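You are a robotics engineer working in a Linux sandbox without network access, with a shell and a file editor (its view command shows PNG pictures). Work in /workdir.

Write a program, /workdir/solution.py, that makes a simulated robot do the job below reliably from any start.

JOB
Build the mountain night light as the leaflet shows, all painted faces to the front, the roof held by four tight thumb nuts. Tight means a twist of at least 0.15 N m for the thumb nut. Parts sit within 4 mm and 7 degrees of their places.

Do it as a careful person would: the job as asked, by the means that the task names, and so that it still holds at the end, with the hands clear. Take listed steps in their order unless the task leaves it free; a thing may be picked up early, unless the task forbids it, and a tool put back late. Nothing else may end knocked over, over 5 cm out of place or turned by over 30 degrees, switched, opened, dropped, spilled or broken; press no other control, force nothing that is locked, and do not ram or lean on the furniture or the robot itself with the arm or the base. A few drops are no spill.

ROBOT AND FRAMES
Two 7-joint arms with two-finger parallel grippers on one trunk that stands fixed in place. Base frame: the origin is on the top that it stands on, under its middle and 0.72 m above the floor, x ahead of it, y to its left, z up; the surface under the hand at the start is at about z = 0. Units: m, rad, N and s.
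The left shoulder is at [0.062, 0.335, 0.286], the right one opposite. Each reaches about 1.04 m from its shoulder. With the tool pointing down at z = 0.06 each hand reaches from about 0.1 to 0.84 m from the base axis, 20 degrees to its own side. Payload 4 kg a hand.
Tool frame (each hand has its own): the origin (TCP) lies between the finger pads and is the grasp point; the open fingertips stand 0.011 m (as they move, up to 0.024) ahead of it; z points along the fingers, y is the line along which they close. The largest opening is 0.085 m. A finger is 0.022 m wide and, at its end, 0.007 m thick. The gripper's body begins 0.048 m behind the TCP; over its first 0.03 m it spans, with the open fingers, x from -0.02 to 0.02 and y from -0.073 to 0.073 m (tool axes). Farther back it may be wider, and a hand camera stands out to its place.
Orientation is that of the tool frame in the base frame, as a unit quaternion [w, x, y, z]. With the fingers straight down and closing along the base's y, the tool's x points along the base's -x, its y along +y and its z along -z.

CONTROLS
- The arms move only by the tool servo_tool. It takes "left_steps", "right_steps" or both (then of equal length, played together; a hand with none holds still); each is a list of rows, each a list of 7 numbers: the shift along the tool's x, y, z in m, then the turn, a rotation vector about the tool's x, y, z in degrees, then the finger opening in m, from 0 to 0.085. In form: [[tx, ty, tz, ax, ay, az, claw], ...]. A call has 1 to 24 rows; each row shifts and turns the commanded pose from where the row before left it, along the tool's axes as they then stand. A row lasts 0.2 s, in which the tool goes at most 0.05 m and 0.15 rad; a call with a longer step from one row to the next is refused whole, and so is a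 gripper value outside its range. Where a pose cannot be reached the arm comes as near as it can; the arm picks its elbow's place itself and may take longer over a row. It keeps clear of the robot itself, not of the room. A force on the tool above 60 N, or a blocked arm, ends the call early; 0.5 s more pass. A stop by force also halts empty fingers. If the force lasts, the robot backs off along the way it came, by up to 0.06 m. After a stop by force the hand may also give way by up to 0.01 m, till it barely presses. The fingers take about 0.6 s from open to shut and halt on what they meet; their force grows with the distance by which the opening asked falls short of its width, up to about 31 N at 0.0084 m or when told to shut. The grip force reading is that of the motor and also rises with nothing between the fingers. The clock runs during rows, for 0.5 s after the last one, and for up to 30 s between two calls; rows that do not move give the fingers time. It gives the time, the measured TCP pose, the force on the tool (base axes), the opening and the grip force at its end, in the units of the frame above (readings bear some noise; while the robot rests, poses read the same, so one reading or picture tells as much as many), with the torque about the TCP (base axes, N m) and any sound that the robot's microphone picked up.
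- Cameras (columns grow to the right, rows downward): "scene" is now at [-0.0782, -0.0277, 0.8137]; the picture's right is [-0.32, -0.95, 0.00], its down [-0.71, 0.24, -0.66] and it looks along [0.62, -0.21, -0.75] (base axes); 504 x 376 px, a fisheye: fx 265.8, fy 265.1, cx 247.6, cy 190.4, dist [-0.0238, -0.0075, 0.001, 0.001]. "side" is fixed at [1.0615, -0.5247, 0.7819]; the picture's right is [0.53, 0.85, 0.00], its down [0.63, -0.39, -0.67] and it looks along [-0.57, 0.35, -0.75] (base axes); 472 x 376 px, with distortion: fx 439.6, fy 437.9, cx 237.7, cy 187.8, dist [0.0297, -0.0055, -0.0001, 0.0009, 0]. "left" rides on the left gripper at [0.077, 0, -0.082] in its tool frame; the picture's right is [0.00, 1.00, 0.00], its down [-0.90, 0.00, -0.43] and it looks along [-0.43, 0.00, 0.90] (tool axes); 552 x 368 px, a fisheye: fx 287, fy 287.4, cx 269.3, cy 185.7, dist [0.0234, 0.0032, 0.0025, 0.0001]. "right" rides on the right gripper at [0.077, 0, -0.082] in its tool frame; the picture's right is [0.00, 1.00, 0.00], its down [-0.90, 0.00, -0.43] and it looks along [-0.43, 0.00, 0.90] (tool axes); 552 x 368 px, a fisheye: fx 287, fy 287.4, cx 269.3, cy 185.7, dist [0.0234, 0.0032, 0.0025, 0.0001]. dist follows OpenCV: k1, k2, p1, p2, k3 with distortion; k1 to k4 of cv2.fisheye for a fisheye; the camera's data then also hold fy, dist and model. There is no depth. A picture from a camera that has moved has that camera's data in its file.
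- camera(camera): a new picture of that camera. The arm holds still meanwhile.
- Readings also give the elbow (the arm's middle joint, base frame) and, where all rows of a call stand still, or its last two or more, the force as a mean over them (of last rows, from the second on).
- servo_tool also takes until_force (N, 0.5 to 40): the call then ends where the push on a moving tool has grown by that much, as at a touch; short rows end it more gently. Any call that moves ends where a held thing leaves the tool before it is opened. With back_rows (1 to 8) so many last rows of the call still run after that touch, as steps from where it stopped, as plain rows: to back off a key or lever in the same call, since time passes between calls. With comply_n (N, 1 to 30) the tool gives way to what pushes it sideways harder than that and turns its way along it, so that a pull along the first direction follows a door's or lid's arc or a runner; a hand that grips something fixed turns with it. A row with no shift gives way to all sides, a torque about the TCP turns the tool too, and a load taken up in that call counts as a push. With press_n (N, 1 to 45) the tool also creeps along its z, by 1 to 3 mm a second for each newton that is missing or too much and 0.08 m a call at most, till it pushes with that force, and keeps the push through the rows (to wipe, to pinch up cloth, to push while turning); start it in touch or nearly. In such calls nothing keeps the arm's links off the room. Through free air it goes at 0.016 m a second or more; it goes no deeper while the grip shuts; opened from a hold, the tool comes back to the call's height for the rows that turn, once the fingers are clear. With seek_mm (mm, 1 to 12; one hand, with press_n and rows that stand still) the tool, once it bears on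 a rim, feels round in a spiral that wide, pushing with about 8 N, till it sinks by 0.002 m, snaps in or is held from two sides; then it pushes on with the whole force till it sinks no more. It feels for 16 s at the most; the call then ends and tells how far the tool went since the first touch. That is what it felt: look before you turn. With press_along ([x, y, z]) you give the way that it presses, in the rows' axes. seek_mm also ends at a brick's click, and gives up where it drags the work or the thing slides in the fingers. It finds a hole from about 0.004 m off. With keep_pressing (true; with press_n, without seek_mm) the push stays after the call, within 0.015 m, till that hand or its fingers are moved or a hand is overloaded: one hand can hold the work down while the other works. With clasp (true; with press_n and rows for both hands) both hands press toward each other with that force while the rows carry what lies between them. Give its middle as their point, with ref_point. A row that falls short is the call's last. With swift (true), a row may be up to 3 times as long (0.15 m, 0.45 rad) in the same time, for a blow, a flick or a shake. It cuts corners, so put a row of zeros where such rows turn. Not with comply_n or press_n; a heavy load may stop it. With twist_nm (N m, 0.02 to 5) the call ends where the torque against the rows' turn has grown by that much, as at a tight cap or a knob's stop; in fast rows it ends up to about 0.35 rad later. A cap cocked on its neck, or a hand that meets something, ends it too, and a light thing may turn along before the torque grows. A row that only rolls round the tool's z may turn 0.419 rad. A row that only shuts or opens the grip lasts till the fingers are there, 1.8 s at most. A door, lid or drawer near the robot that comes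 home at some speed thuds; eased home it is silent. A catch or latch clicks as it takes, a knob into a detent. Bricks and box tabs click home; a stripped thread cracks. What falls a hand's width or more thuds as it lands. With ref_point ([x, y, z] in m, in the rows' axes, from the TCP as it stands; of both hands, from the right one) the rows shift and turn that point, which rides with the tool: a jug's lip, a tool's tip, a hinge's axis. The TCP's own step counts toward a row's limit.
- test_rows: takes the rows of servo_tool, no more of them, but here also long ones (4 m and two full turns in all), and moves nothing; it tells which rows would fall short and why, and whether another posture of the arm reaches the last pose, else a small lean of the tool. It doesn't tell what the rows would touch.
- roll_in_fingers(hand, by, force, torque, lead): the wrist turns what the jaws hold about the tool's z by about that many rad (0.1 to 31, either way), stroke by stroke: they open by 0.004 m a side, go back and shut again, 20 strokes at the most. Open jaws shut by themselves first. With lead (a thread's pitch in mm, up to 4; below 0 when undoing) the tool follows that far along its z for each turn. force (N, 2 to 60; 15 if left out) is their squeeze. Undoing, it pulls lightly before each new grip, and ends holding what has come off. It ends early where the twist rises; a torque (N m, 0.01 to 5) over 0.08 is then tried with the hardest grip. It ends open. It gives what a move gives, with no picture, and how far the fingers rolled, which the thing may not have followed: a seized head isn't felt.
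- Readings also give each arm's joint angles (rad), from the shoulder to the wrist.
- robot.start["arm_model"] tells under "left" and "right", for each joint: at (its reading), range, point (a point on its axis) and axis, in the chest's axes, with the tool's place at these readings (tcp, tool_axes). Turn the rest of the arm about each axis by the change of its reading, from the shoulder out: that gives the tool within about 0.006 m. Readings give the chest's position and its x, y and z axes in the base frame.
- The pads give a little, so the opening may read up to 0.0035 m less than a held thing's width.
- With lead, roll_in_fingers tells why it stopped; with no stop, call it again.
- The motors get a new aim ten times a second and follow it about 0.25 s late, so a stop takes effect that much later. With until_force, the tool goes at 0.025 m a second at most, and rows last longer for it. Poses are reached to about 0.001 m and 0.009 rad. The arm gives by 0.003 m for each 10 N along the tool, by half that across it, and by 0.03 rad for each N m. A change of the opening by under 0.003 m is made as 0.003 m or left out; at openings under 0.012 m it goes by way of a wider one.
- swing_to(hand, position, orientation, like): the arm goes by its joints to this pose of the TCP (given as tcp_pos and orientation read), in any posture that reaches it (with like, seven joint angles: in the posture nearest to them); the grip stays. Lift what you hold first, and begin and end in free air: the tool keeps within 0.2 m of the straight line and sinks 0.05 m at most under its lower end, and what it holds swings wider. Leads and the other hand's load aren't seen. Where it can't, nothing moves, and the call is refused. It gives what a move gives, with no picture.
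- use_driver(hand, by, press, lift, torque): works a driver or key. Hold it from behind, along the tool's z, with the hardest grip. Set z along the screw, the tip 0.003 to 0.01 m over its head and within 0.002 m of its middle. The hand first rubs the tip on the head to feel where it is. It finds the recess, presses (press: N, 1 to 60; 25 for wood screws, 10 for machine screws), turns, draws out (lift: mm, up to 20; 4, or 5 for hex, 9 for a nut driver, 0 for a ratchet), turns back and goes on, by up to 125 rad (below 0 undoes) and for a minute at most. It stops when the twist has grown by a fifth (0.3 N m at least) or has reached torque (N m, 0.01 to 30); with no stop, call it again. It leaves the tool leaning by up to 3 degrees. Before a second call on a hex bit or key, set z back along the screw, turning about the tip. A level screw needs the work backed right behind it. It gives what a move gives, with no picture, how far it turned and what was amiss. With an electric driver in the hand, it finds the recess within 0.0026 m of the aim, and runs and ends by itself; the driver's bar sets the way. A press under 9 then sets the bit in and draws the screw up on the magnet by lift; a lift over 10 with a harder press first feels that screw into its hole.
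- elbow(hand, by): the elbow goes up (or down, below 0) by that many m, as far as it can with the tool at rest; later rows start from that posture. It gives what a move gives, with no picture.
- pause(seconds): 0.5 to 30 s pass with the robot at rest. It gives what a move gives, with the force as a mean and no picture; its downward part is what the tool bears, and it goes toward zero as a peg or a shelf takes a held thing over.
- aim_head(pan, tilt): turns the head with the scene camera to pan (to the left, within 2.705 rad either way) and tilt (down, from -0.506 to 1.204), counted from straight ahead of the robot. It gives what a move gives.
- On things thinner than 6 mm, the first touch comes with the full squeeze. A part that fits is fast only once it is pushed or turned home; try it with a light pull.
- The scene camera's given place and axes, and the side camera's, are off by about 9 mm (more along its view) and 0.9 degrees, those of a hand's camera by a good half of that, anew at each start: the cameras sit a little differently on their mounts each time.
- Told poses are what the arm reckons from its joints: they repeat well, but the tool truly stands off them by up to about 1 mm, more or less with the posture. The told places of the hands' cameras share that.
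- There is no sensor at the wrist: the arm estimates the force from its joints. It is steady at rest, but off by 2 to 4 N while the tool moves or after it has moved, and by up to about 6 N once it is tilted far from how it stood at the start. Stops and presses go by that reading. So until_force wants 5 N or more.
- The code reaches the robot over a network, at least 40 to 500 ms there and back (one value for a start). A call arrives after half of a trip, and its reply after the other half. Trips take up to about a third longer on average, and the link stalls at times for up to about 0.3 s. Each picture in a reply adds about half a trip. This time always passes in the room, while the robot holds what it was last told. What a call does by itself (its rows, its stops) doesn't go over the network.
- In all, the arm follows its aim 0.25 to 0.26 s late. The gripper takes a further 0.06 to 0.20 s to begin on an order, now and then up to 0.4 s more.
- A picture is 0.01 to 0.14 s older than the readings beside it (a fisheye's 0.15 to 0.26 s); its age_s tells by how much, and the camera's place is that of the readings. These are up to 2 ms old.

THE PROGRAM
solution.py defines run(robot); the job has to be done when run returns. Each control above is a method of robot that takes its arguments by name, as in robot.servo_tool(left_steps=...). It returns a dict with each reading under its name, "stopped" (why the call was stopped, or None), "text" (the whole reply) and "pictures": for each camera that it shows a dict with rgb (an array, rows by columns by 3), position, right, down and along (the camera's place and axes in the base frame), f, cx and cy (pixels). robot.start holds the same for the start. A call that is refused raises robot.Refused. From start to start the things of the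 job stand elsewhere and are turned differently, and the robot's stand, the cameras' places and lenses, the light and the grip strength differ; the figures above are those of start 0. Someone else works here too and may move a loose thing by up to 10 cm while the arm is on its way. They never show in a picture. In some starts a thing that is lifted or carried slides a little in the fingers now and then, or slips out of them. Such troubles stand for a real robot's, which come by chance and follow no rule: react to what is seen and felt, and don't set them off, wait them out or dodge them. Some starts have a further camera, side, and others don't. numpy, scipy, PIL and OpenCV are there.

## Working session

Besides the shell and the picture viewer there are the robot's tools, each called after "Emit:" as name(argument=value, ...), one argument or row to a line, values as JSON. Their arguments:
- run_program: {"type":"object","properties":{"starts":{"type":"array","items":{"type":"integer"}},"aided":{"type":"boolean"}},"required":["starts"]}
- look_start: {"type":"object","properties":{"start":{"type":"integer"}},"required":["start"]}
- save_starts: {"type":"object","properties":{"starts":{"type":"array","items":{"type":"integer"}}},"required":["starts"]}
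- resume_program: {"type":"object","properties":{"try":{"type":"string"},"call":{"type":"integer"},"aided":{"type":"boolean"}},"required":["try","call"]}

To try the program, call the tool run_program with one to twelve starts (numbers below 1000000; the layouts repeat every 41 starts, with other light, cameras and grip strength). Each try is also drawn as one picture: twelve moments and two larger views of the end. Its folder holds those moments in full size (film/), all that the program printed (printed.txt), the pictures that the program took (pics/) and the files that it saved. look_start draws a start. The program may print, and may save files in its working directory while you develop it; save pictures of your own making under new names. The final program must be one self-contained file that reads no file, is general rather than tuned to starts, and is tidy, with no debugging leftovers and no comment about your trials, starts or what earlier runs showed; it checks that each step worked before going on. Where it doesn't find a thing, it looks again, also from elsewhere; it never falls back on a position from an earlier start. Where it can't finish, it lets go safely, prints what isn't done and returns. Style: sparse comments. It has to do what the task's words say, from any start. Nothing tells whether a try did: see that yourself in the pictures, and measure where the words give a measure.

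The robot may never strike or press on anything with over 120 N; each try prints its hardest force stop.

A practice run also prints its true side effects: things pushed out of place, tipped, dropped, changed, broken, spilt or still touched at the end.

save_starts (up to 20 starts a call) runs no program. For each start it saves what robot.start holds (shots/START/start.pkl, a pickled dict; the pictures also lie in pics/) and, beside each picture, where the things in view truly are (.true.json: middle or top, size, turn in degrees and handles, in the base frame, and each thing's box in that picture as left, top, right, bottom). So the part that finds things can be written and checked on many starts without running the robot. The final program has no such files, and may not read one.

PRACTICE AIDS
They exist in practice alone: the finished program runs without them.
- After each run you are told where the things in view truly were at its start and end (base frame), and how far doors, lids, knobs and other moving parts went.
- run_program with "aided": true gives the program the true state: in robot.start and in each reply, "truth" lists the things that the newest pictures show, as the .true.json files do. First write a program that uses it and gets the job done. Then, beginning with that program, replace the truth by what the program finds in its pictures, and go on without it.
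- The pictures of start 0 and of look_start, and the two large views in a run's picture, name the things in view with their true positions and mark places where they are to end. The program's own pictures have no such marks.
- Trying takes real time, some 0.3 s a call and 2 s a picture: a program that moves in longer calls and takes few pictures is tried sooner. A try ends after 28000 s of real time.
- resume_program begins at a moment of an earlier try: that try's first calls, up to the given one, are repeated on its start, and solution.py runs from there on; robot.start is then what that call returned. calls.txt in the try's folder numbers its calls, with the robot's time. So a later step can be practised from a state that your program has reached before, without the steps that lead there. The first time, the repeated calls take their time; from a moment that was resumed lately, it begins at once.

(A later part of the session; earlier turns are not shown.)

View /workdir/view/a.png

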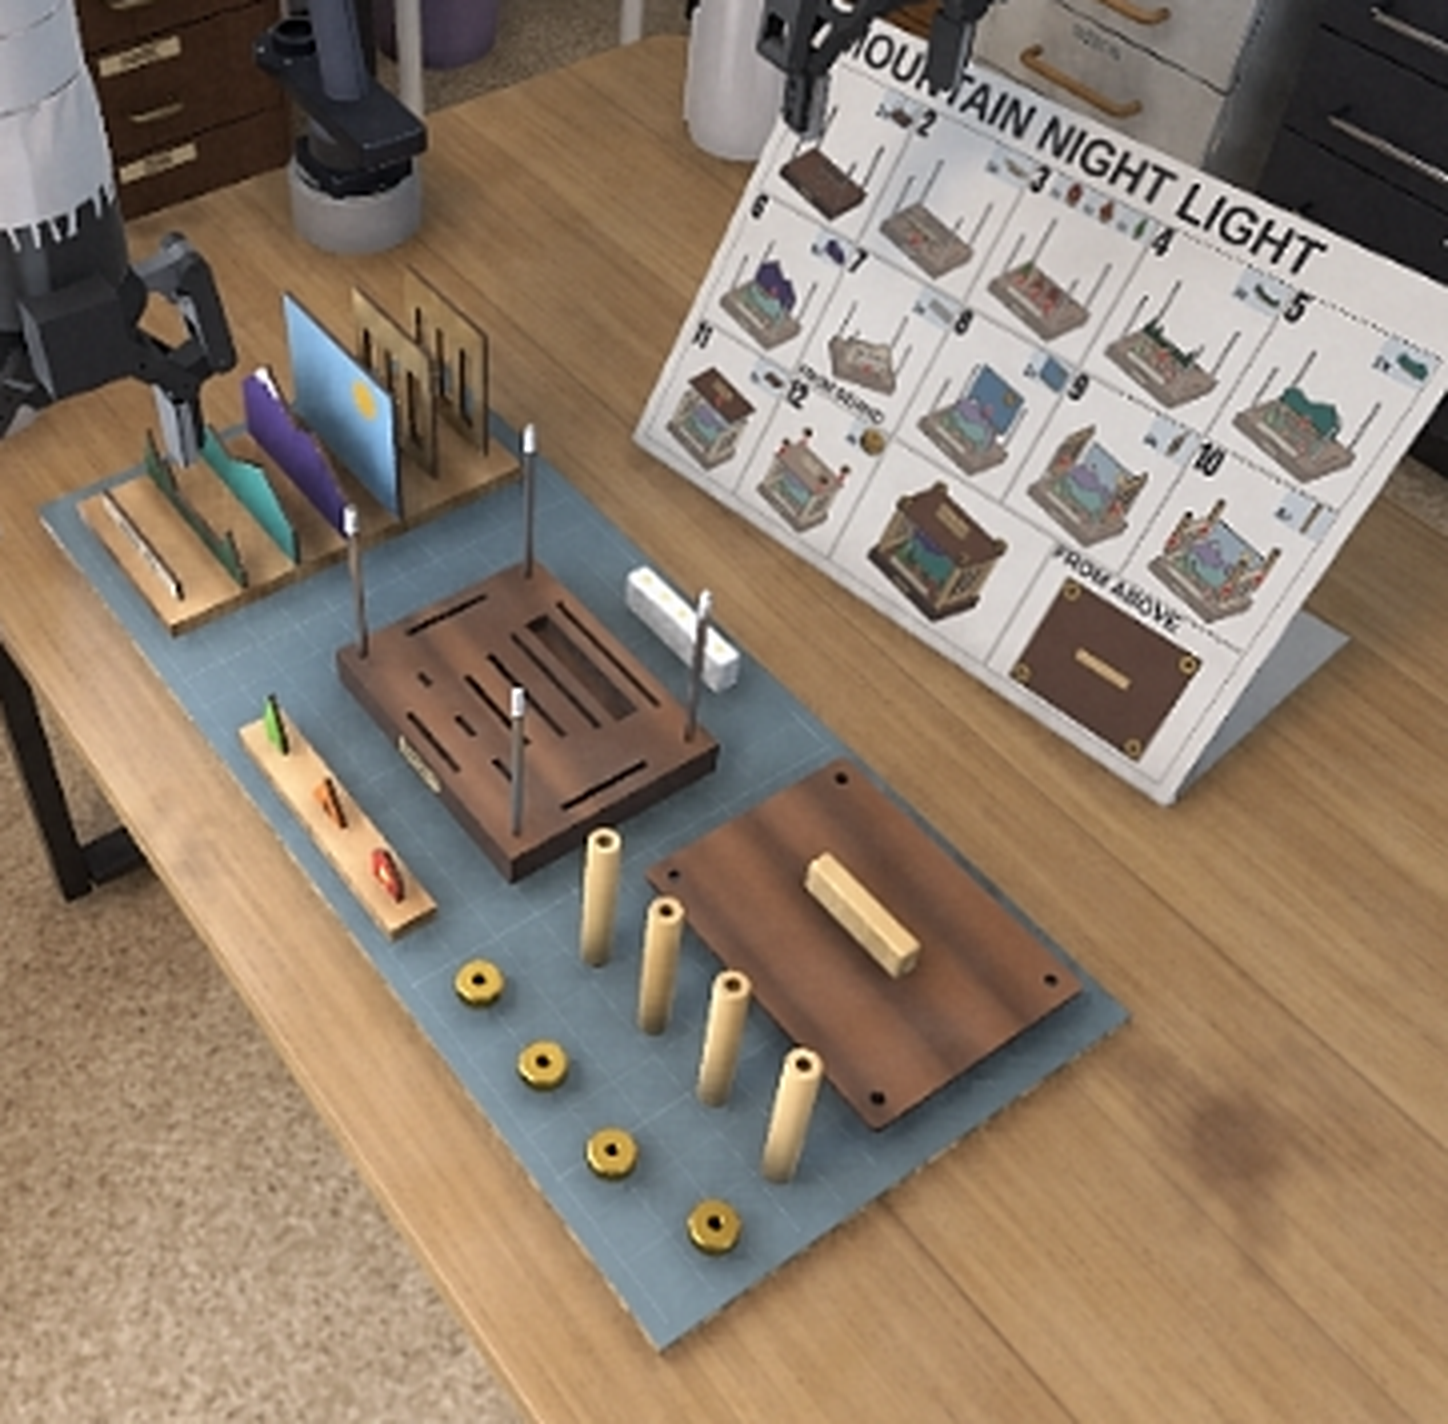

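View /workdir/view/b.png

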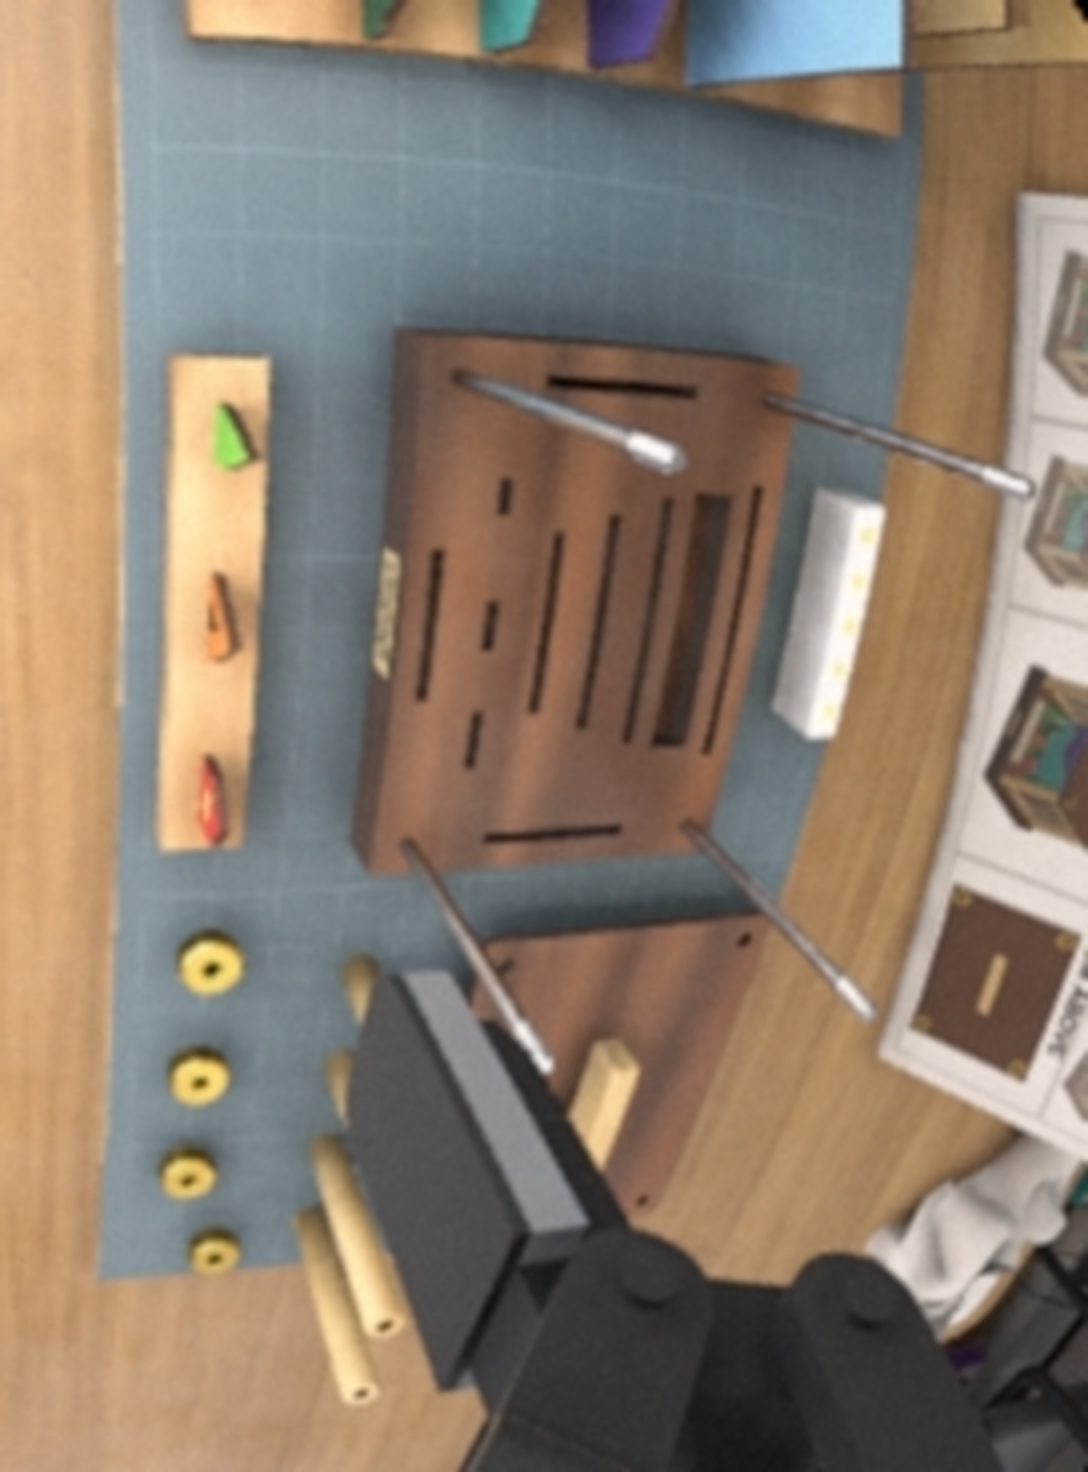

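```bash
cd /workdir; python3 - <<'E'
import json,glob,pickle,os,numpy as np
from PIL import Image
L=[]
for s in range(40):
    if not os.path.exists(f'shots/{s}/start.pkl'): continue
    T={}
    for f in glob.glob(f'shots/{s}/pics/*.true.json'):
        for t in json.load(open(f))['things']:
            T[(t['name'],tuple(t['centre']))]=t
    b=[t for t in T.values() if t['name']=='night light base'][0]
    r=[t for t in T.values() if t['name']=='night light roof'][0]
    a=np.radians(b['yaw']); R=np.array([[np.cos(a),np.sin(a)],[-np.sin(a),np.cos(a)]])
    out=[]
    for t in sorted(T.values(),key=lambda t:t['name']):
        p=R@(np.array(t['centre'][:2])-b['centre'][:2])*1000
        out.append(f"{t['name'][:4] if 'night' not in t['name'] else t['name'][12:]}({p[0]:.0f},{p[1]:.0f},{t['yaw']-b['yaw']:.0f})")
    if s<14: print(s,' '.join(out))
    L.append(s)
ims=[Image.open(f'shots/{s}/pics/000_side.png') for s in L[:12]]
W=Image.new('RGB',(4*480,3*380))
for i,im in enumerate(ims): W.paste(im,((i%4)*480,(i//4)*380))
W.save('view/a.png')
ims=[Image.open(f'shots/{s}/pics/000_scene.png') for s in L[:12]]
W=Image.new('RGB',(4*510,3*380))
for i,im in enumerate(ims): W.paste(im,((i%4)*510,(i//4)*380))
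W.save('view/b.png')
E
```

```text
0 cabi(58,-127,0) corn(149,-58,0) corn(197,-58,0) corn(245,-59,0) fore(-241,-81,0) hill(-241,-43,0) ligh(1,115,0) moun(-241,-6,0) base(0,0,0) roof(220,56,0) pine(-60,-126,0) side(-240,70,0) side(-240,109,0) sky (-240,31,0) tent(-2,-126,0) titl(-241,-118,0)
1 cabi(59,-127,0) corn(150,-58,0) corn(198,-58,0) corn(246,-58,0) fore(-241,-82,0) hill(-240,-45,0) ligh(1,115,0) moun(-240,-7,0) base(0,0,0) roof(220,56,0) pine(-59,-126,0) side(-239,69,0) side(-239,108,0) sky (-240,30,0) tent(-1,-127,0) titl(-241,-119,0)
2 cabi(59,-127,0) corn(149,-57,0) corn(198,-58,0) corn(246,-57,0) fore(-241,-82,0) hill(-241,-45,0) ligh(-0,116,0) moun(-240,-8,0) base(0,0,0) roof(220,56,0) pine(-58,-127,0) side(-240,68,0) side(-240,107,0) sky (-240,29,0) tent(-0,-127,0) titl(-241,-119,0)
3 cabi(60,-126,0) corn(150,-56,0) corn(198,-56,0) corn(246,-56,0) fore(-240,-83,0) hill(-240,-47,0) ligh(-1,116,0) moun(-240,-10,0) base(0,0,0) roof(219,58,0) pine(-58,-127,0) side(-241,66,0) side(-241,105,0) sky (-241,27,0) tent(-0,-126,0) titl(-240,-121,0)
4 cabi(60,-126,0) corn(150,-56,0) corn(198,-55,0) corn(246,-55,0) fore(-240,-85,0) hill(-240,-48,0) ligh(-1,115,0) moun(-240,-10,0) base(0,0,0) roof(219,59,0) pine(-58,-127,0) side(-241,66,0) side(-241,105,0) sky (-240,27,0) tent(0,-127,0) titl(-240,-121,0)
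5 cabi(60,-127,0) corn(150,-57,0) corn(198,-56,0) corn(246,-56,0) fore(-240,-82,0) hill(-240,-45,0) ligh(-0,115,0) moun(-240,-8,0) base(0,0,0) roof(220,58,0) pine(-58,-126,0) side(-240,68,0) side(-240,107,0) sky (-240,29,0) tent(0,-126,0) titl(-240,-119,0)
6 cabi(59,-127,0) corn(149,-58,0) corn(198,-58,0) corn(246,-59,0) fore(-240,-81,0) hill(-240,-44,0) ligh(1,115,0) moun(-240,-6,0) base(0,0,0) roof(220,56,0) pine(-59,-126,0) side(-239,69,0) side(-239,108,0) sky (-240,30,0) tent(-2,-127,0) titl(-241,-117,0)
7 cabi(61,-127,0) corn(150,-57,0) corn(198,-57,0) corn(246,-57,0) fore(-240,-84,0) hill(-240,-47,0) ligh(-0,114,0) moun(-240,-9,0) base(0,0,0) roof(220,57,0) pine(-58,-127,0) side(-240,67,0) side(-240,106,0) sky (-240,28,0) tent(0,-127,0) titl(-239,-121,0)
8 cabi(60,-127,0) corn(150,-57,0) corn(198,-57,0) corn(246,-57,0) fore(-240,-83,0) hill(-240,-46,0) ligh(0,115,0) moun(-241,-9,0) base(0,0,0) roof(220,57,0) pine(-58,-127,0) side(-240,67,0) side(-241,106,0) sky (-240,28,0) tent(-0,-127,0) titl(-240,-120,0)
9 cabi(59,-127,0) corn(150,-57,0) corn(198,-58,0) corn(245,-58,0) fore(-241,-81,0) hill(-240,-45,0) ligh(0,116,0) moun(-240,-8,0) base(0,0,0) roof(220,56,0) pine(-59,-127,0) side(-240,68,0) side(-239,108,0) sky (-240,29,0) tent(-0,-127,0) titl(-241,-118,0)
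10 cabi(61,-127,0) corn(151,-56,0) corn(199,-56,0) corn(246,-56,0) fore(-239,-83,0) hill(-240,-46,0) ligh(0,115,0) moun(-240,-9,0) base(0,0,0) roof(220,58,0) pine(-57,-126,0) side(-240,66,0) side(-240,105,0) sky (-239,28,0) tent(1,-127,0) titl(-239,-121,0)
11 cabi(59,-126,0) corn(150,-57,0) corn(198,-57,0) corn(246,-57,0) fore(-240,-81,0) hill(-241,-45,0) ligh(1,116,0) moun(-240,-8,0) base(0,0,0) roof(220,57,0) pine(-59,-126,0) side(-240,69,0) side(-239,108,0) sky (-240,30,0) tent(-0,-127,0) titl(-240,-118,0)
12 cabi(59,-127,0) corn(150,-57,0) corn(198,-58,0) corn(245,-58,0) fore(-241,-81,0) hill(-241,-45,0) ligh(-0,115,0) moun(-241,-7,0) base(0,0,0) roof(220,56,0) pine(-59,-126,0) side(-240,69,0) side(-240,107,0) sky (-240,30,0) tent(-2,-127,0) titl(-240,-118,0)
13 cabi(61,-126,0) corn(151,-56,0) corn(198,-56,0) corn(247,-55,0) fore(-239,-85,0) hill(-240,-48,0) ligh(-1,115,0) moun(-240,-11,0) base(0,0,0) roof(220,59,0) pine(-57,-127,0) side(-241,65,0) side(-241,104,0) sky (-241,26,0) tent(1,-127,0) titl(-239,-122,0)
```

View /workdir/view/a.png

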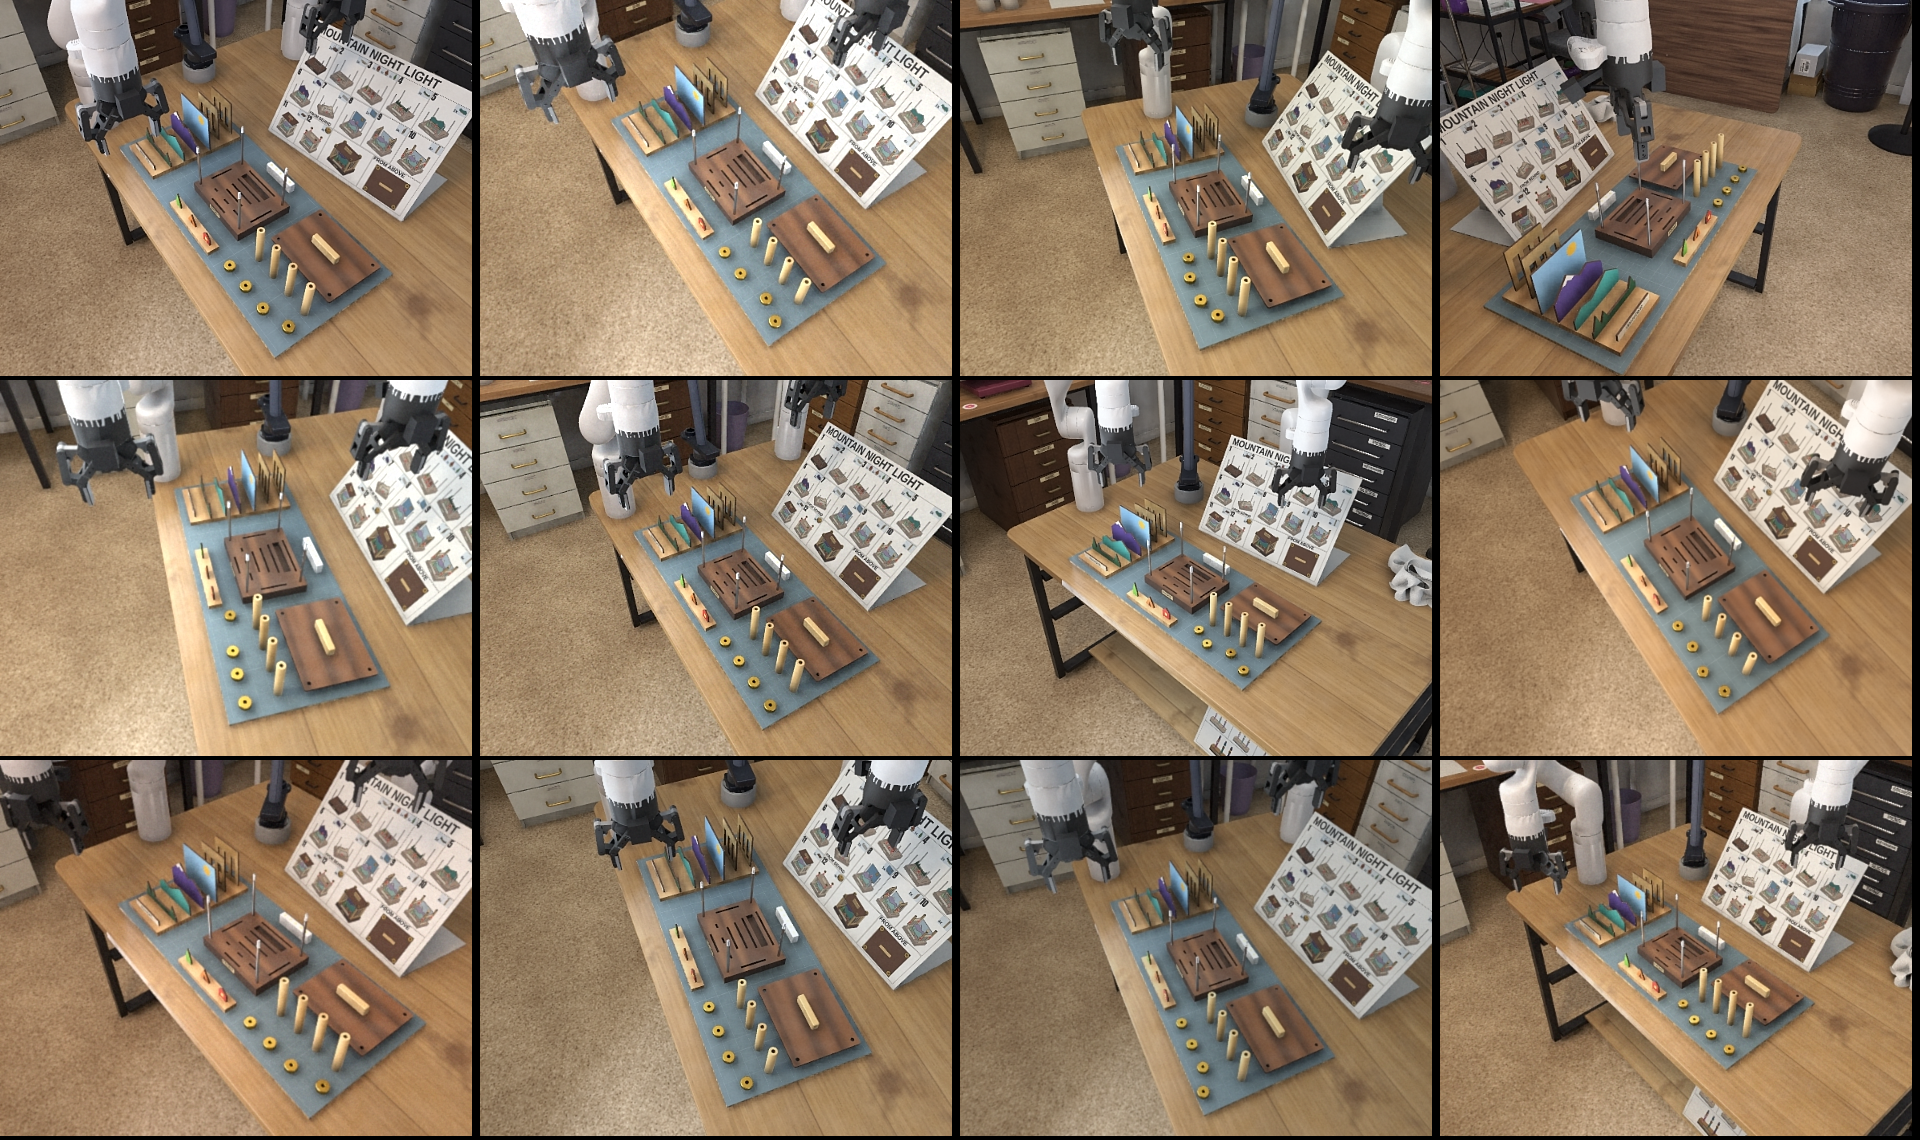

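View /workdir/view/b.png

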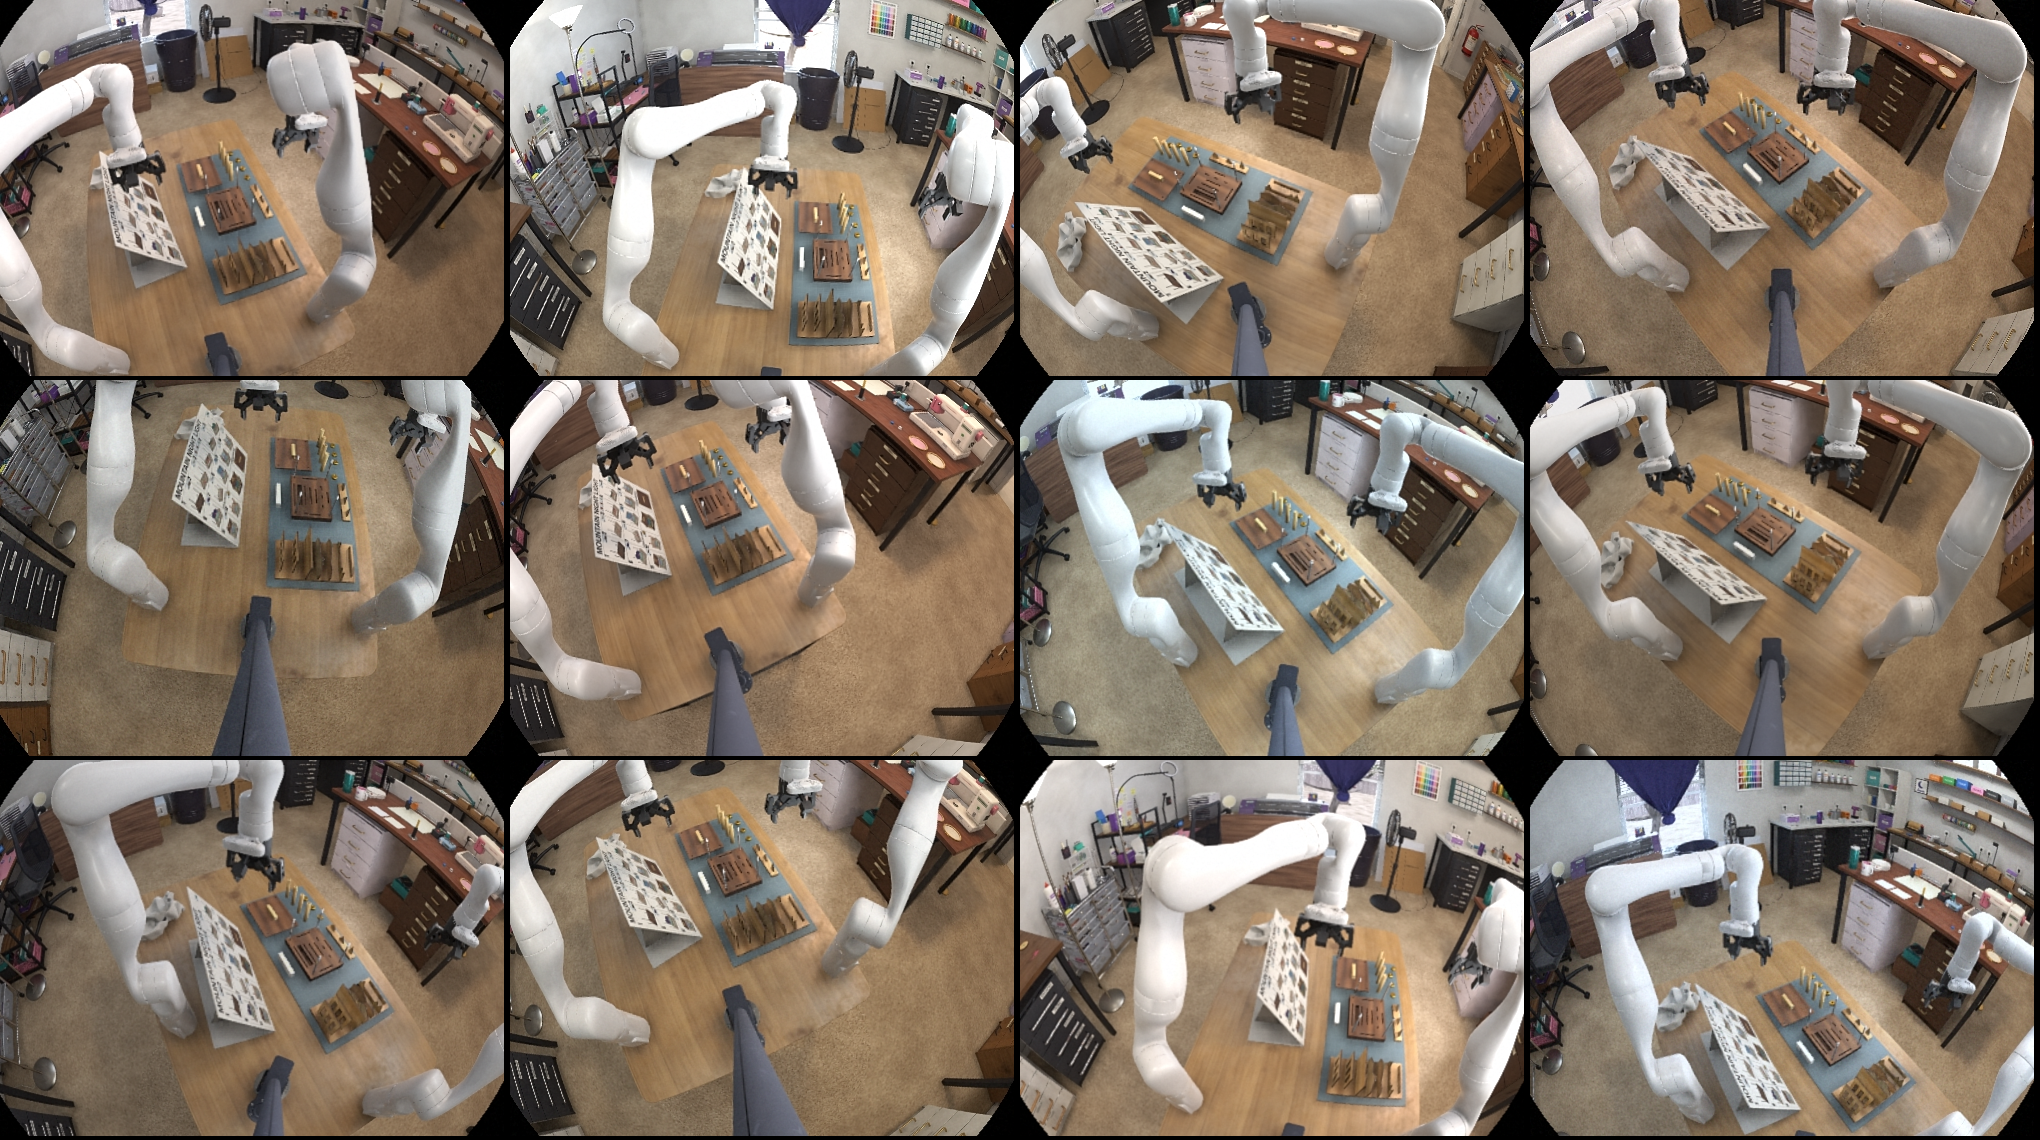

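```bash
cd /workdir; cat > tools/cam.py <<'E'
import numpy as np, cv2, json, pickle
def camR(c): return np.array([c['right'],c['down'],c['along']],float).T
def project(c,P):
    P=np.atleast_2d(P); q=(P-np.array(c['position']))@camR(c)
    d=c['dist']
    if c['model']=='fisheye':
        r=np.hypot(q[:,0],q[:,1]); th=np.arctan2(r,q[:,2]); t2=th*th
        td=th*(1+t2*(d[0]+t2*(d[1]+t2*(d[2]+t2*d[3])))); s=td/np.maximum(r,1e-12)
        x,y=q[:,0]*s,q[:,1]*s
    else:
        x,y=q[:,0]/q[:,2],q[:,1]/q[:,2]; r2=x*x+y*y; k=1+r2*(d[0]+r2*(d[1]+r2*d[4]))
        x,y=x*k+2*d[2]*x*y+d[3]*(r2+2*x*x),y*k+d[2]*(r2+2*y*y)+2*d[3]*x*y
    return np.c_[c['f']*x+c['cx'],c['fy']*y+c['cy']]
def ray(c,uv):
    uv=np.atleast_2d(np.array(uv,float)); K=np.array([[c['f'],0,c['cx']],[0,c['fy'],c['cy']],[0,0,1]])
    if c['model']=='fisheye': n=cv2.fisheye.undistortPoints(uv[None],K,np.array(c['dist'],float))[0]
    else: n=cv2.undistortPoints(uv[:,None],K,np.array(c['dist'],float))[:,0]
    v=np.c_[n,np.ones(len(n))]@camR(c).T
    return v/np.linalg.norm(v,axis=1)[:,None]
def onz(c,uv,z):
    v=ray(c,uv); p=np.array(c['position']); return p+v*((z-p[2])/v[:,2])[:,None]
E
python3 - <<'E'
import sys; sys.path.insert(0,'tools')
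from cam import *
d=pickle.load(open('shots/0/start.pkl','rb')); c=d['pictures']['side']
a=np.radians(2.7); R=np.array([[np.cos(a),np.sin(a),0],[-np.sin(a),np.cos(a),0],[0,0,1]])
K=lambda P:((P-[0.512,-0.171,0])@R.T).round(3)
px=lambda x,y:(110+x/4-.5,20+y/4-.5)
print(K(onz(c,[px(635,443),px(1170,803),px(1350,636)],0)))
print('mat',K(onz(c,[px(42,512),px(662,1350),px(1130,1017)],0.008)))
print('rods',K(onz(c,[px(350,508),px(530,428),px(706,592),px(517,690)],0.15)))
for z in (0.15,0.2,0.22,0.25): print(z,K(onz(c,[px(835,8)],z)))
print('nuts',K(onz(c,[px(479,980),px(543,1061),px(611,1151),px(714,1223)],0.018)))
for s in range(0,12):
    d=pickle.load(open(f'shots/{s}/start.pkl','rb'))
    print(s,d['right_joint angles'],d['left_joint angles'],d['right_orientation'],d['left_orientation'],d['pictures']['right']['f'],d['pictures']['right']['rgb'].shape,d['head pan, tilt'])
E
```

```text
[[-0.171  0.203  0.   ]
 [ 0.242  0.263  0.   ]
 [ 0.215  0.45   0.   ]]
mat [[-0.325 -0.159  0.008]
 [ 0.327 -0.16   0.008]
 [ 0.326  0.136  0.008]]
rods [[-0.079 -0.064  0.15 ]
 [-0.079  0.051  0.15 ]
 [ 0.075  0.051  0.15 ]
 [ 0.076 -0.064  0.15 ]]
0.15 [[-0.338  0.5    0.15 ]]
0.2 [[-0.269  0.43   0.2  ]]
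0.22 [[-0.242  0.402  0.22 ]]
0.25 [[-0.201  0.36   0.25 ]]
nuts [[ 0.13  -0.125  0.018]
 [ 0.186 -0.124  0.018]
 [ 0.242 -0.125  0.018]
 [ 0.297 -0.108  0.018]]
0 [0.648, 0.457, 1.143, 1.623, -0.426, 1.339, -2.585] [0.344, 0.405, -0.337, 1.377, 0.131, 1.381, 2.461] [0.0, 0.0, 1.0, 0.0] [0.0, 0.0, 1.0, -0.001] 287.0 (368, 552, 3) [-0.326, 0.853]
1 [0.553, 0.354, 1.154, 1.491, -0.326, 1.506, -2.545] [0.295, 0.632, -0.431, 1.054, 0.25, 1.503, 2.475] [0.001, 0.001, 1.0, 0.001] [0.0, 0.001, 1.0, 0.0] 287.0 (368, 552, 3) [0.15, 0.719]
2 [-0.408, 0.3, -1.009, 1.578, 0.255, 1.403, 2.52] [-0.541, 0.632, -1.059, 1.482, 0.557, 1.353, 2.587] [0.001, -0.001, 1.0, 0.001] [0.001, 0.0, 1.0, 0.0] 287.0 (368, 552, 3) [-0.394, 1.031]
3 [0.127, 0.368, -0.531, 1.492, 0.188, 1.332, 2.47] [-0.553, 0.527, -1.189, 1.471, 0.489, 1.468, 2.506] [0.0, 0.0, 1.0, 0.001] [0.001, -0.001, 1.0, -0.001] 287.0 (368, 552, 3) [-0.021, 1.058]
4 [0.52, 0.552, 1.126, 1.396, -0.492, 1.496, -2.56] [0.34, 0.641, -0.382, 1.019, 0.225, 1.518, 2.478] [0.0, -0.001, 1.0, -0.001] [0.0, 0.0, 1.0, 0.0] 287.0 (368, 552, 3) [0.115, 1.201]
5 [0.857, 0.45, 1.433, 1.709, -0.454, 1.386, -2.492] [0.527, 0.499, -0.264, 1.033, 0.126, 1.623, 2.386] [0.0, -0.001, 1.0, 0.0] [0.0, -0.001, 1.0, 0.0] 287.0 (368, 552, 3) [-0.504, 1.14]
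6 [-0.051, 0.347, -0.689, 1.562, 0.225, 1.314, 2.475] [-0.215, 0.325, -0.443, 1.679, 0.15, 1.171, 2.873] [0.0, 0.0, 1.0, 0.0] [0.0, 0.0, 1.0, 0.0] 287.0 (368, 552, 3) [0.204, 1.011]
7 [-0.089, 0.304, -0.695, 1.517, 0.195, 1.393, 2.525] [-0.278, 0.307, -0.513, 1.639, 0.157, 1.237, 2.873] [-0.001, 0.0, 1.0, 0.0] [0.0, 0.0, 1.0, 0.0] 287.0 (368, 552, 3) [-0.028, 1.066]
8 [-0.681, 0.593, -1.082, 1.59, 0.539, 1.29, 2.656] [-0.635, 0.188, -1.059, 1.644, 0.166, 1.407, 2.697] [0.0, 0.0, 1.0, 0.0] [-0.001, -0.001, 1.0, 0.0] 287.0 (368, 552, 3) [0.445, 1.0]
9 [-0.826, 0.724, -1.56, 1.691, 0.731, 1.473, 2.323] [0.23, 0.628, -0.51, 1.108, 0.293, 1.473, 2.457] [0.002, 0.0, 1.0, -0.001] [0.0, 0.0, 1.0, 0.001] 287.0 (368, 552, 3) [-0.351, 1.201]
10 [0.524, 0.483, 1.114, 1.435, -0.433, 1.489, -2.564] [0.569, 0.414, -0.056, 1.152, 0.023, 1.578, 2.52] [-0.001, 0.0, 1.0, 0.0] [0.0, 0.0, 1.0, 0.0] 287.0 (368, 552, 3) [0.298, 0.719]
11 [-0.771, 0.826, -1.47, 1.587, 0.826, 1.485, 2.398] [-0.707, 0.489, -1.258, 1.531, 0.466, 1.464, 2.574] [0.0, 0.001, 1.0, 0.0] [-0.001, 0.0, 1.0, 0.001] 287.0 (368, 552, 3) [0.298, 0.693]
```

```bash
cd /workdir; mkdir -p src; cat > src/explore_lib.py <<'E'
import numpy as np, pickle, time, os
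from scipy.spatial.transform import Rotation as Rot
def quat_mat(q): return Rot.from_quat([q[1],q[2],q[3],q[0]]).as_matrix()
def rz(a): return Rot.from_euler('z',a).as_matrix()
def rx(a): return Rot.from_euler('x',a).as_matrix()
def ry(a): return Rot.from_euler('y',a).as_matrix()
DOWN=np.diag([1.,-1,-1])
class Hand:
    def __init__(s,robot,name):
        s.robot,s.name=robot,name; s.take(robot.start); s.claw=0.085
    def take(s,r):
        s.r=r; n=s.name
        s.p=np.array(r[n+'_tcp_pos']); s.R=quat_mat(r[n+'_orientation']); s.q=np.array(r[n+'_joint angles'])
        s.F=np.array(r[n+'_wrist_force']); s.w=r[n+'_gripper_width']
    def rows(s,p,R,claw,step=0.04,turn=0.14,p0=None,R0=None):
        p0=s.p if p0 is None else p0; R0=s.R if R0 is None else R0
        rv=Rot.from_matrix(R0.T@R).as_rotvec()
        n=max(1,int(np.ceil(max(np.linalg.norm(p-p0)/step,np.linalg.norm(rv)/turn))))
        out=[]
        for i in range(n):
            Ri=R0@Rot.from_rotvec(rv*i/n).as_matrix()
            out.append([*map(float,Ri.T@(p-p0)/n),*map(float,np.degrees(rv/n)),float(claw)])
        return out
    def send(s,rows,**k):
        for i in range(0,len(rows),24):
            r=s.robot.servo_tool(**{s.name+'_steps':rows[i:i+24]},**k); s.take(r)
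            if r['stopped']: print('STOPPED',r['stopped']); break
        return r
    def go(s,p,R=None,claw=None,step=0.04,**k):
        if claw is not None: s.claw=claw
        R=s.R if R is None else R; p=np.array(p,float)
        r=s.send(s.rows(p,R,s.claw,step),**k)
        print(s.name,'go',p.round(4),'err',((s.p-p)*1000).round(2),'ang',np.degrees(Rot.from_matrix(s.R@R.T).as_rotvec()).round(2),'q',s.q,'F',s.F,'w',s.w,'t',r['t'],list(r.get('pictures',{})))
        return r
    def roll(s,a):
        n=int(np.ceil(abs(a)/0.4))
        return s.send([[0,0,0,0,0,float(np.degrees(a/n)),s.claw]]*n)
E
cat src/explore_lib.py > solution.py; cat >> solution.py <<'E'
def run(robot):
    print(os.getcwd(), os.path.exists('/workdir/src'))
    b=[t for t in robot.start['truth'] if t['name']=='night light base'][0] if isinstance(robot.start['truth'],list) else None
    print(b)
    RK=rz(np.radians(2.7)); oK=np.array([0.512,-0.171,0])
    W=lambda *p:oK+RK@np.array(p,float)
    H=Hand(robot,'right'); L=Hand(robot,'left')
    shots=[]
    def snap(tag,cam='right'):
        r=robot.camera(camera=cam); shots.append((tag,r)); return r
    L.go([0.35,0.40,0.42])
    r=H.go(W(0,-0.15,0.30))
    print(r['text'])
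    H.roll(np.sign(H.q[6])*np.pi/2); print(H.q)
    # leaflet
    A=np.array([-0.171,0.203,0]); u=np.array([0.99,0.143,0]); n=np.array([-0.143,0.99,0]); lean=np.radians(32.6)
    up=n*np.sin(lean)+np.array([0,0,np.cos(lean)])
    pit=np.radians(45); al=n*np.cos(pit)-np.array([0,0,np.sin(pit)]); ri=-u; dn=np.cross(al,ri)
    z=0.9026*al-0.4304*dn; x=-0.4304*al-0.9026*dn; Rt=np.array([x,np.cross(z,x),z]).T
    Rt=Rot.from_matrix(Rt).as_matrix()
    H.go(W(0,0,0.33),RK@Rt)
    for v,us in ((0.235,(0.05,0.15,0.25,0.35)),(0.16,(0.35,0.25,0.15,0.05)),(0.08,(0.05,0.15,0.25,0.35))):
        for a in us:
            c=A+u*a+up*v-al*0.165
            H.go(W(*(c-Rt@np.array([0.077,0,-0.082]))),RK@Rt); snap('leaf')
    H.go(W(0.15,0.15,0.30))
    H.go(W(0,0,0.28),RK@DOWN)
    for p in [(0,0,0.28),(-0.03,0,0.18),(-0.24,0,0.2),(0.2,-0.05,0.2),(0.2,0.06,0.18),(0,-0.1,0.18)]:
        H.go(W(*p),RK@DOWN); snap('top')
    for yaw in (-90,90):
        H.go(W(0,0,0.25),RK@DOWN)
        for p in [(0,0,0.25),(0,0,0.18),(-0.24,0,0.2),(0.2,-0.05,0.2)]:
            H.go(W(*p),RK@rz(np.radians(yaw))@DOWN); snap('top%d'%yaw)
    pickle.dump(shots,open('shots.pkl','wb'))
E
```

```text
(no output)
```

Emit:
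run_program(
  starts=[0],
  aided=true,
)

```text
start 0: the program ran to its end; ended at 71 s after 60 calls; force stops 0; side effects: none; picture: runs/003_start0/film.png
truly, at the start (base frame, m): night light base middle [0.512, -0.171, 0.079], turned 3.0 degrees; title plate middle [0.277, -0.301, 0.022], turned 3.0 degrees; tent figure middle [0.517, -0.297, 0.029], turned 3.0 degrees; pine figure middle [0.459, -0.3, 0.035], turned 3.0 degrees; cabin figure middle [0.577, -0.295, 0.03], turned 3.0 degrees; forest panel middle [0.276, -0.264, 0.037], turned 3.0 degrees; hill panel middle [0.274, -0.227, 0.042], turned 3.0 degrees; mountain panel middle [0.272, -0.19, 0.054], turned 3.0 degrees; sky panel middle [0.271, -0.153, 0.063], turned 3.0 degrees; side screen middle [0.269, -0.114, 0.063], turned 3.0 degrees; side screen middle [0.267, -0.075, 0.063], turned 3.0 degrees; light bar middle [0.507, -0.056, 0.021], turned 3.0 degrees; night light roof middle [0.729, -0.104, 0.034], turned 3.0 degrees; corner pillar middle [0.664, -0.221, 0.058], turned 3.0 degrees; corner pillar middle [0.712, -0.219, 0.058], turned 3.0 degrees; corner pillar middle [0.76, -0.217, 0.058], turned 3.0 degrees
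truly, at the end (base frame, m): night light base middle [0.512, -0.171, 0.079], turned 3.0 degrees; title plate middle [0.277, -0.301, 0.022], turned 3.0 degrees; tent figure middle [0.517, -0.297, 0.029], turned 3.0 degrees; pine figure middle [0.459, -0.3, 0.035], turned 3.0 degrees; cabin figure middle [0.577, -0.295, 0.03], turned 3.0 degrees; forest panel middle [0.276, -0.264, 0.037], turned 3.0 degrees; hill panel middle [0.274, -0.227, 0.042], turned 3.0 degrees; mountain panel middle [0.272, -0.19, 0.054], turned 3.0 degrees; sky panel middle [0.271, -0.153, 0.063], turned 3.0 degrees; side screen middle [0.269, -0.114, 0.063], turned 3.0 degrees; side screen middle [0.267, -0.075, 0.063], turned 3.0 degrees; light bar middle [0.507, -0.056, 0.021], turned 3.0 degrees; night light roof middle [0.729, -0.104, 0.034], turned 3.0 degrees; corner pillar middle [0.664, -0.221, 0.058], turned 3.0 degrees; corner pillar middle [0.712, -0.219, 0.058], turned 3.0 degrees; corner pillar middle [0.76, -0.217, 0.058], turned 3.0 degrees
 [ 0.23 -0.22  0.05] q [ 0.042  0.506 -0.461  1.684  0.258  1.005 -0.545] F [-0.2 -3.3  0.3] w 0.0851 t 36.3 []
right go [ 0.2723 -0.1823  0.2   ] err [-0.27 -0.09  0.1 ] ang [-0.11 -0.35  0.05] q [ 0.058  0.052 -0.567  2.203  0.042  0.892 -0.606] F [1.3 0.4 0.2] w 0.0851 t 38.1 []
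right go [ 0.7141 -0.2115  0.2   ] err [ 0.47 -0.98 -3.6 ] ang [-0.01  0.34  0.05] q [ 0.082  1.019 -0.365  0.599  0.307  1.562 -0.237] F [ 0.7 -1.4  0. ] w 0.0851 t 41.4 []
right go [ 0.709  -0.1016  0.18  ] err [ 0.55 -0.95  1.1 ] ang [-0.23  0.22 -0.06] q [ 0.278  1.122 -0.332  0.41   0.3    1.634 -0.363] F [ 0.2 -2.5 -1. ] w 0.0851 t 42.6 []
right go [ 0.5167 -0.2709  0.18  ] err [-0.11  1.79 -2.7 ] ang [ 0.01 -0.23 -0.06] q [-0.154  0.527 -0.426  1.651  0.248  1.012 -0.307] F [ 0.8 -1.   1. ] w 0.0851 t 45.6 []
right go [ 0.512 -0.171  0.25 ] err [-0.1 -1.2  1.6] ang [ 0.23  0.12 -0.06] q [ 0.033  0.494 -0.471  1.447  0.225  1.253 -0.482] F [-0.1 -0.9  0.1] w 0.0851 t 47.8 []
right go [ 0.512 -0.171  0.25 ] err [ 0.4 -0.3 -0.4] ang [ 0.08 -0.08  0.05] q [ 0.262  0.454 -0.11   1.461  0.051  1.227 -1.901] F [ 1.6 -0.8  0.8] w 0.0851 t 50.9 []
right go [ 0.512 -0.171  0.18 ] err [0.1 0.2 0.4] ang [ 0.08 -0.08  0.22] q [ 0.271  0.524 -0.098  1.587  0.056  1.031 -1.904] F [ 1.  -1.7 -0.5] w 0.0851 t 52.8 []
right go [ 0.2723 -0.1823  0.2   ] err [0.03 1.41 0.4 ] ang [-0.16 -0.   -0.27] q [ 0.442  0.04  -0.175  2.206  0.012  0.897 -2.152] F [ 0.1 -0.5  2. ] w 0.0851 t 55.0 []
right go [ 0.7141 -0.2115  0.2   ] err [ 0.27  0.42 -0.7 ] ang [-0.17  0.32 -0.27] q [ 0.173  0.993 -0.023  0.599  0.021  1.553 -1.714] F [-0.9 -2.  -0.8] w 0.0851 t 58.1 []
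right go [ 0.512 -0.171  0.25 ] err [-0.7 -0.9 -0.2] ang [ 0.13 -0.46  0.16] q [ 0.052  0.483 -0.443  1.464  0.215  1.232 -0.468] F [ 2.5 -0.2 -0.3] w 0.0851 t 61.2 []
right go [ 0.512 -0.171  0.25 ] err [ 0.3  0.7 -0.4] ang [-0.01  0.32  0.22] q [-0.152  0.59  -0.829  1.435  0.435  1.312  0.916] F [-1.   0.  -0.2] w 0.0851 t 64.2 []
right go [ 0.512 -0.171  0.18 ] err [-0.1 -0.5 -0.6] ang [-0.33  0.15 -0.11] q [-0.141  0.663 -0.799  1.566  0.511  1.138  0.843] F [ 0.5 -2.1  0.7] w 0.0851 t 65.2 []
right go [ 0.2723 -0.1823  0.2   ] err [-0.97 -0.59  0.3 ] ang [ 0.17 -0.32  0.05] q [-0.429  0.106 -1.094  2.197  0.122  0.894  0.88 ] F [-0.1 -1.1  0.3] w 0.0851 t 67.3 []
right go [ 0.7141 -0.2115  0.2   ] err [ 0.77  0.42 -0.8 ] ang [0.32 0.01 0.05] q [ 0.01   1.058 -0.686  0.595  0.579  1.599  1.244] F [ 0.6 -1.4  0.5] w 0.0851 t 70.6 []
```

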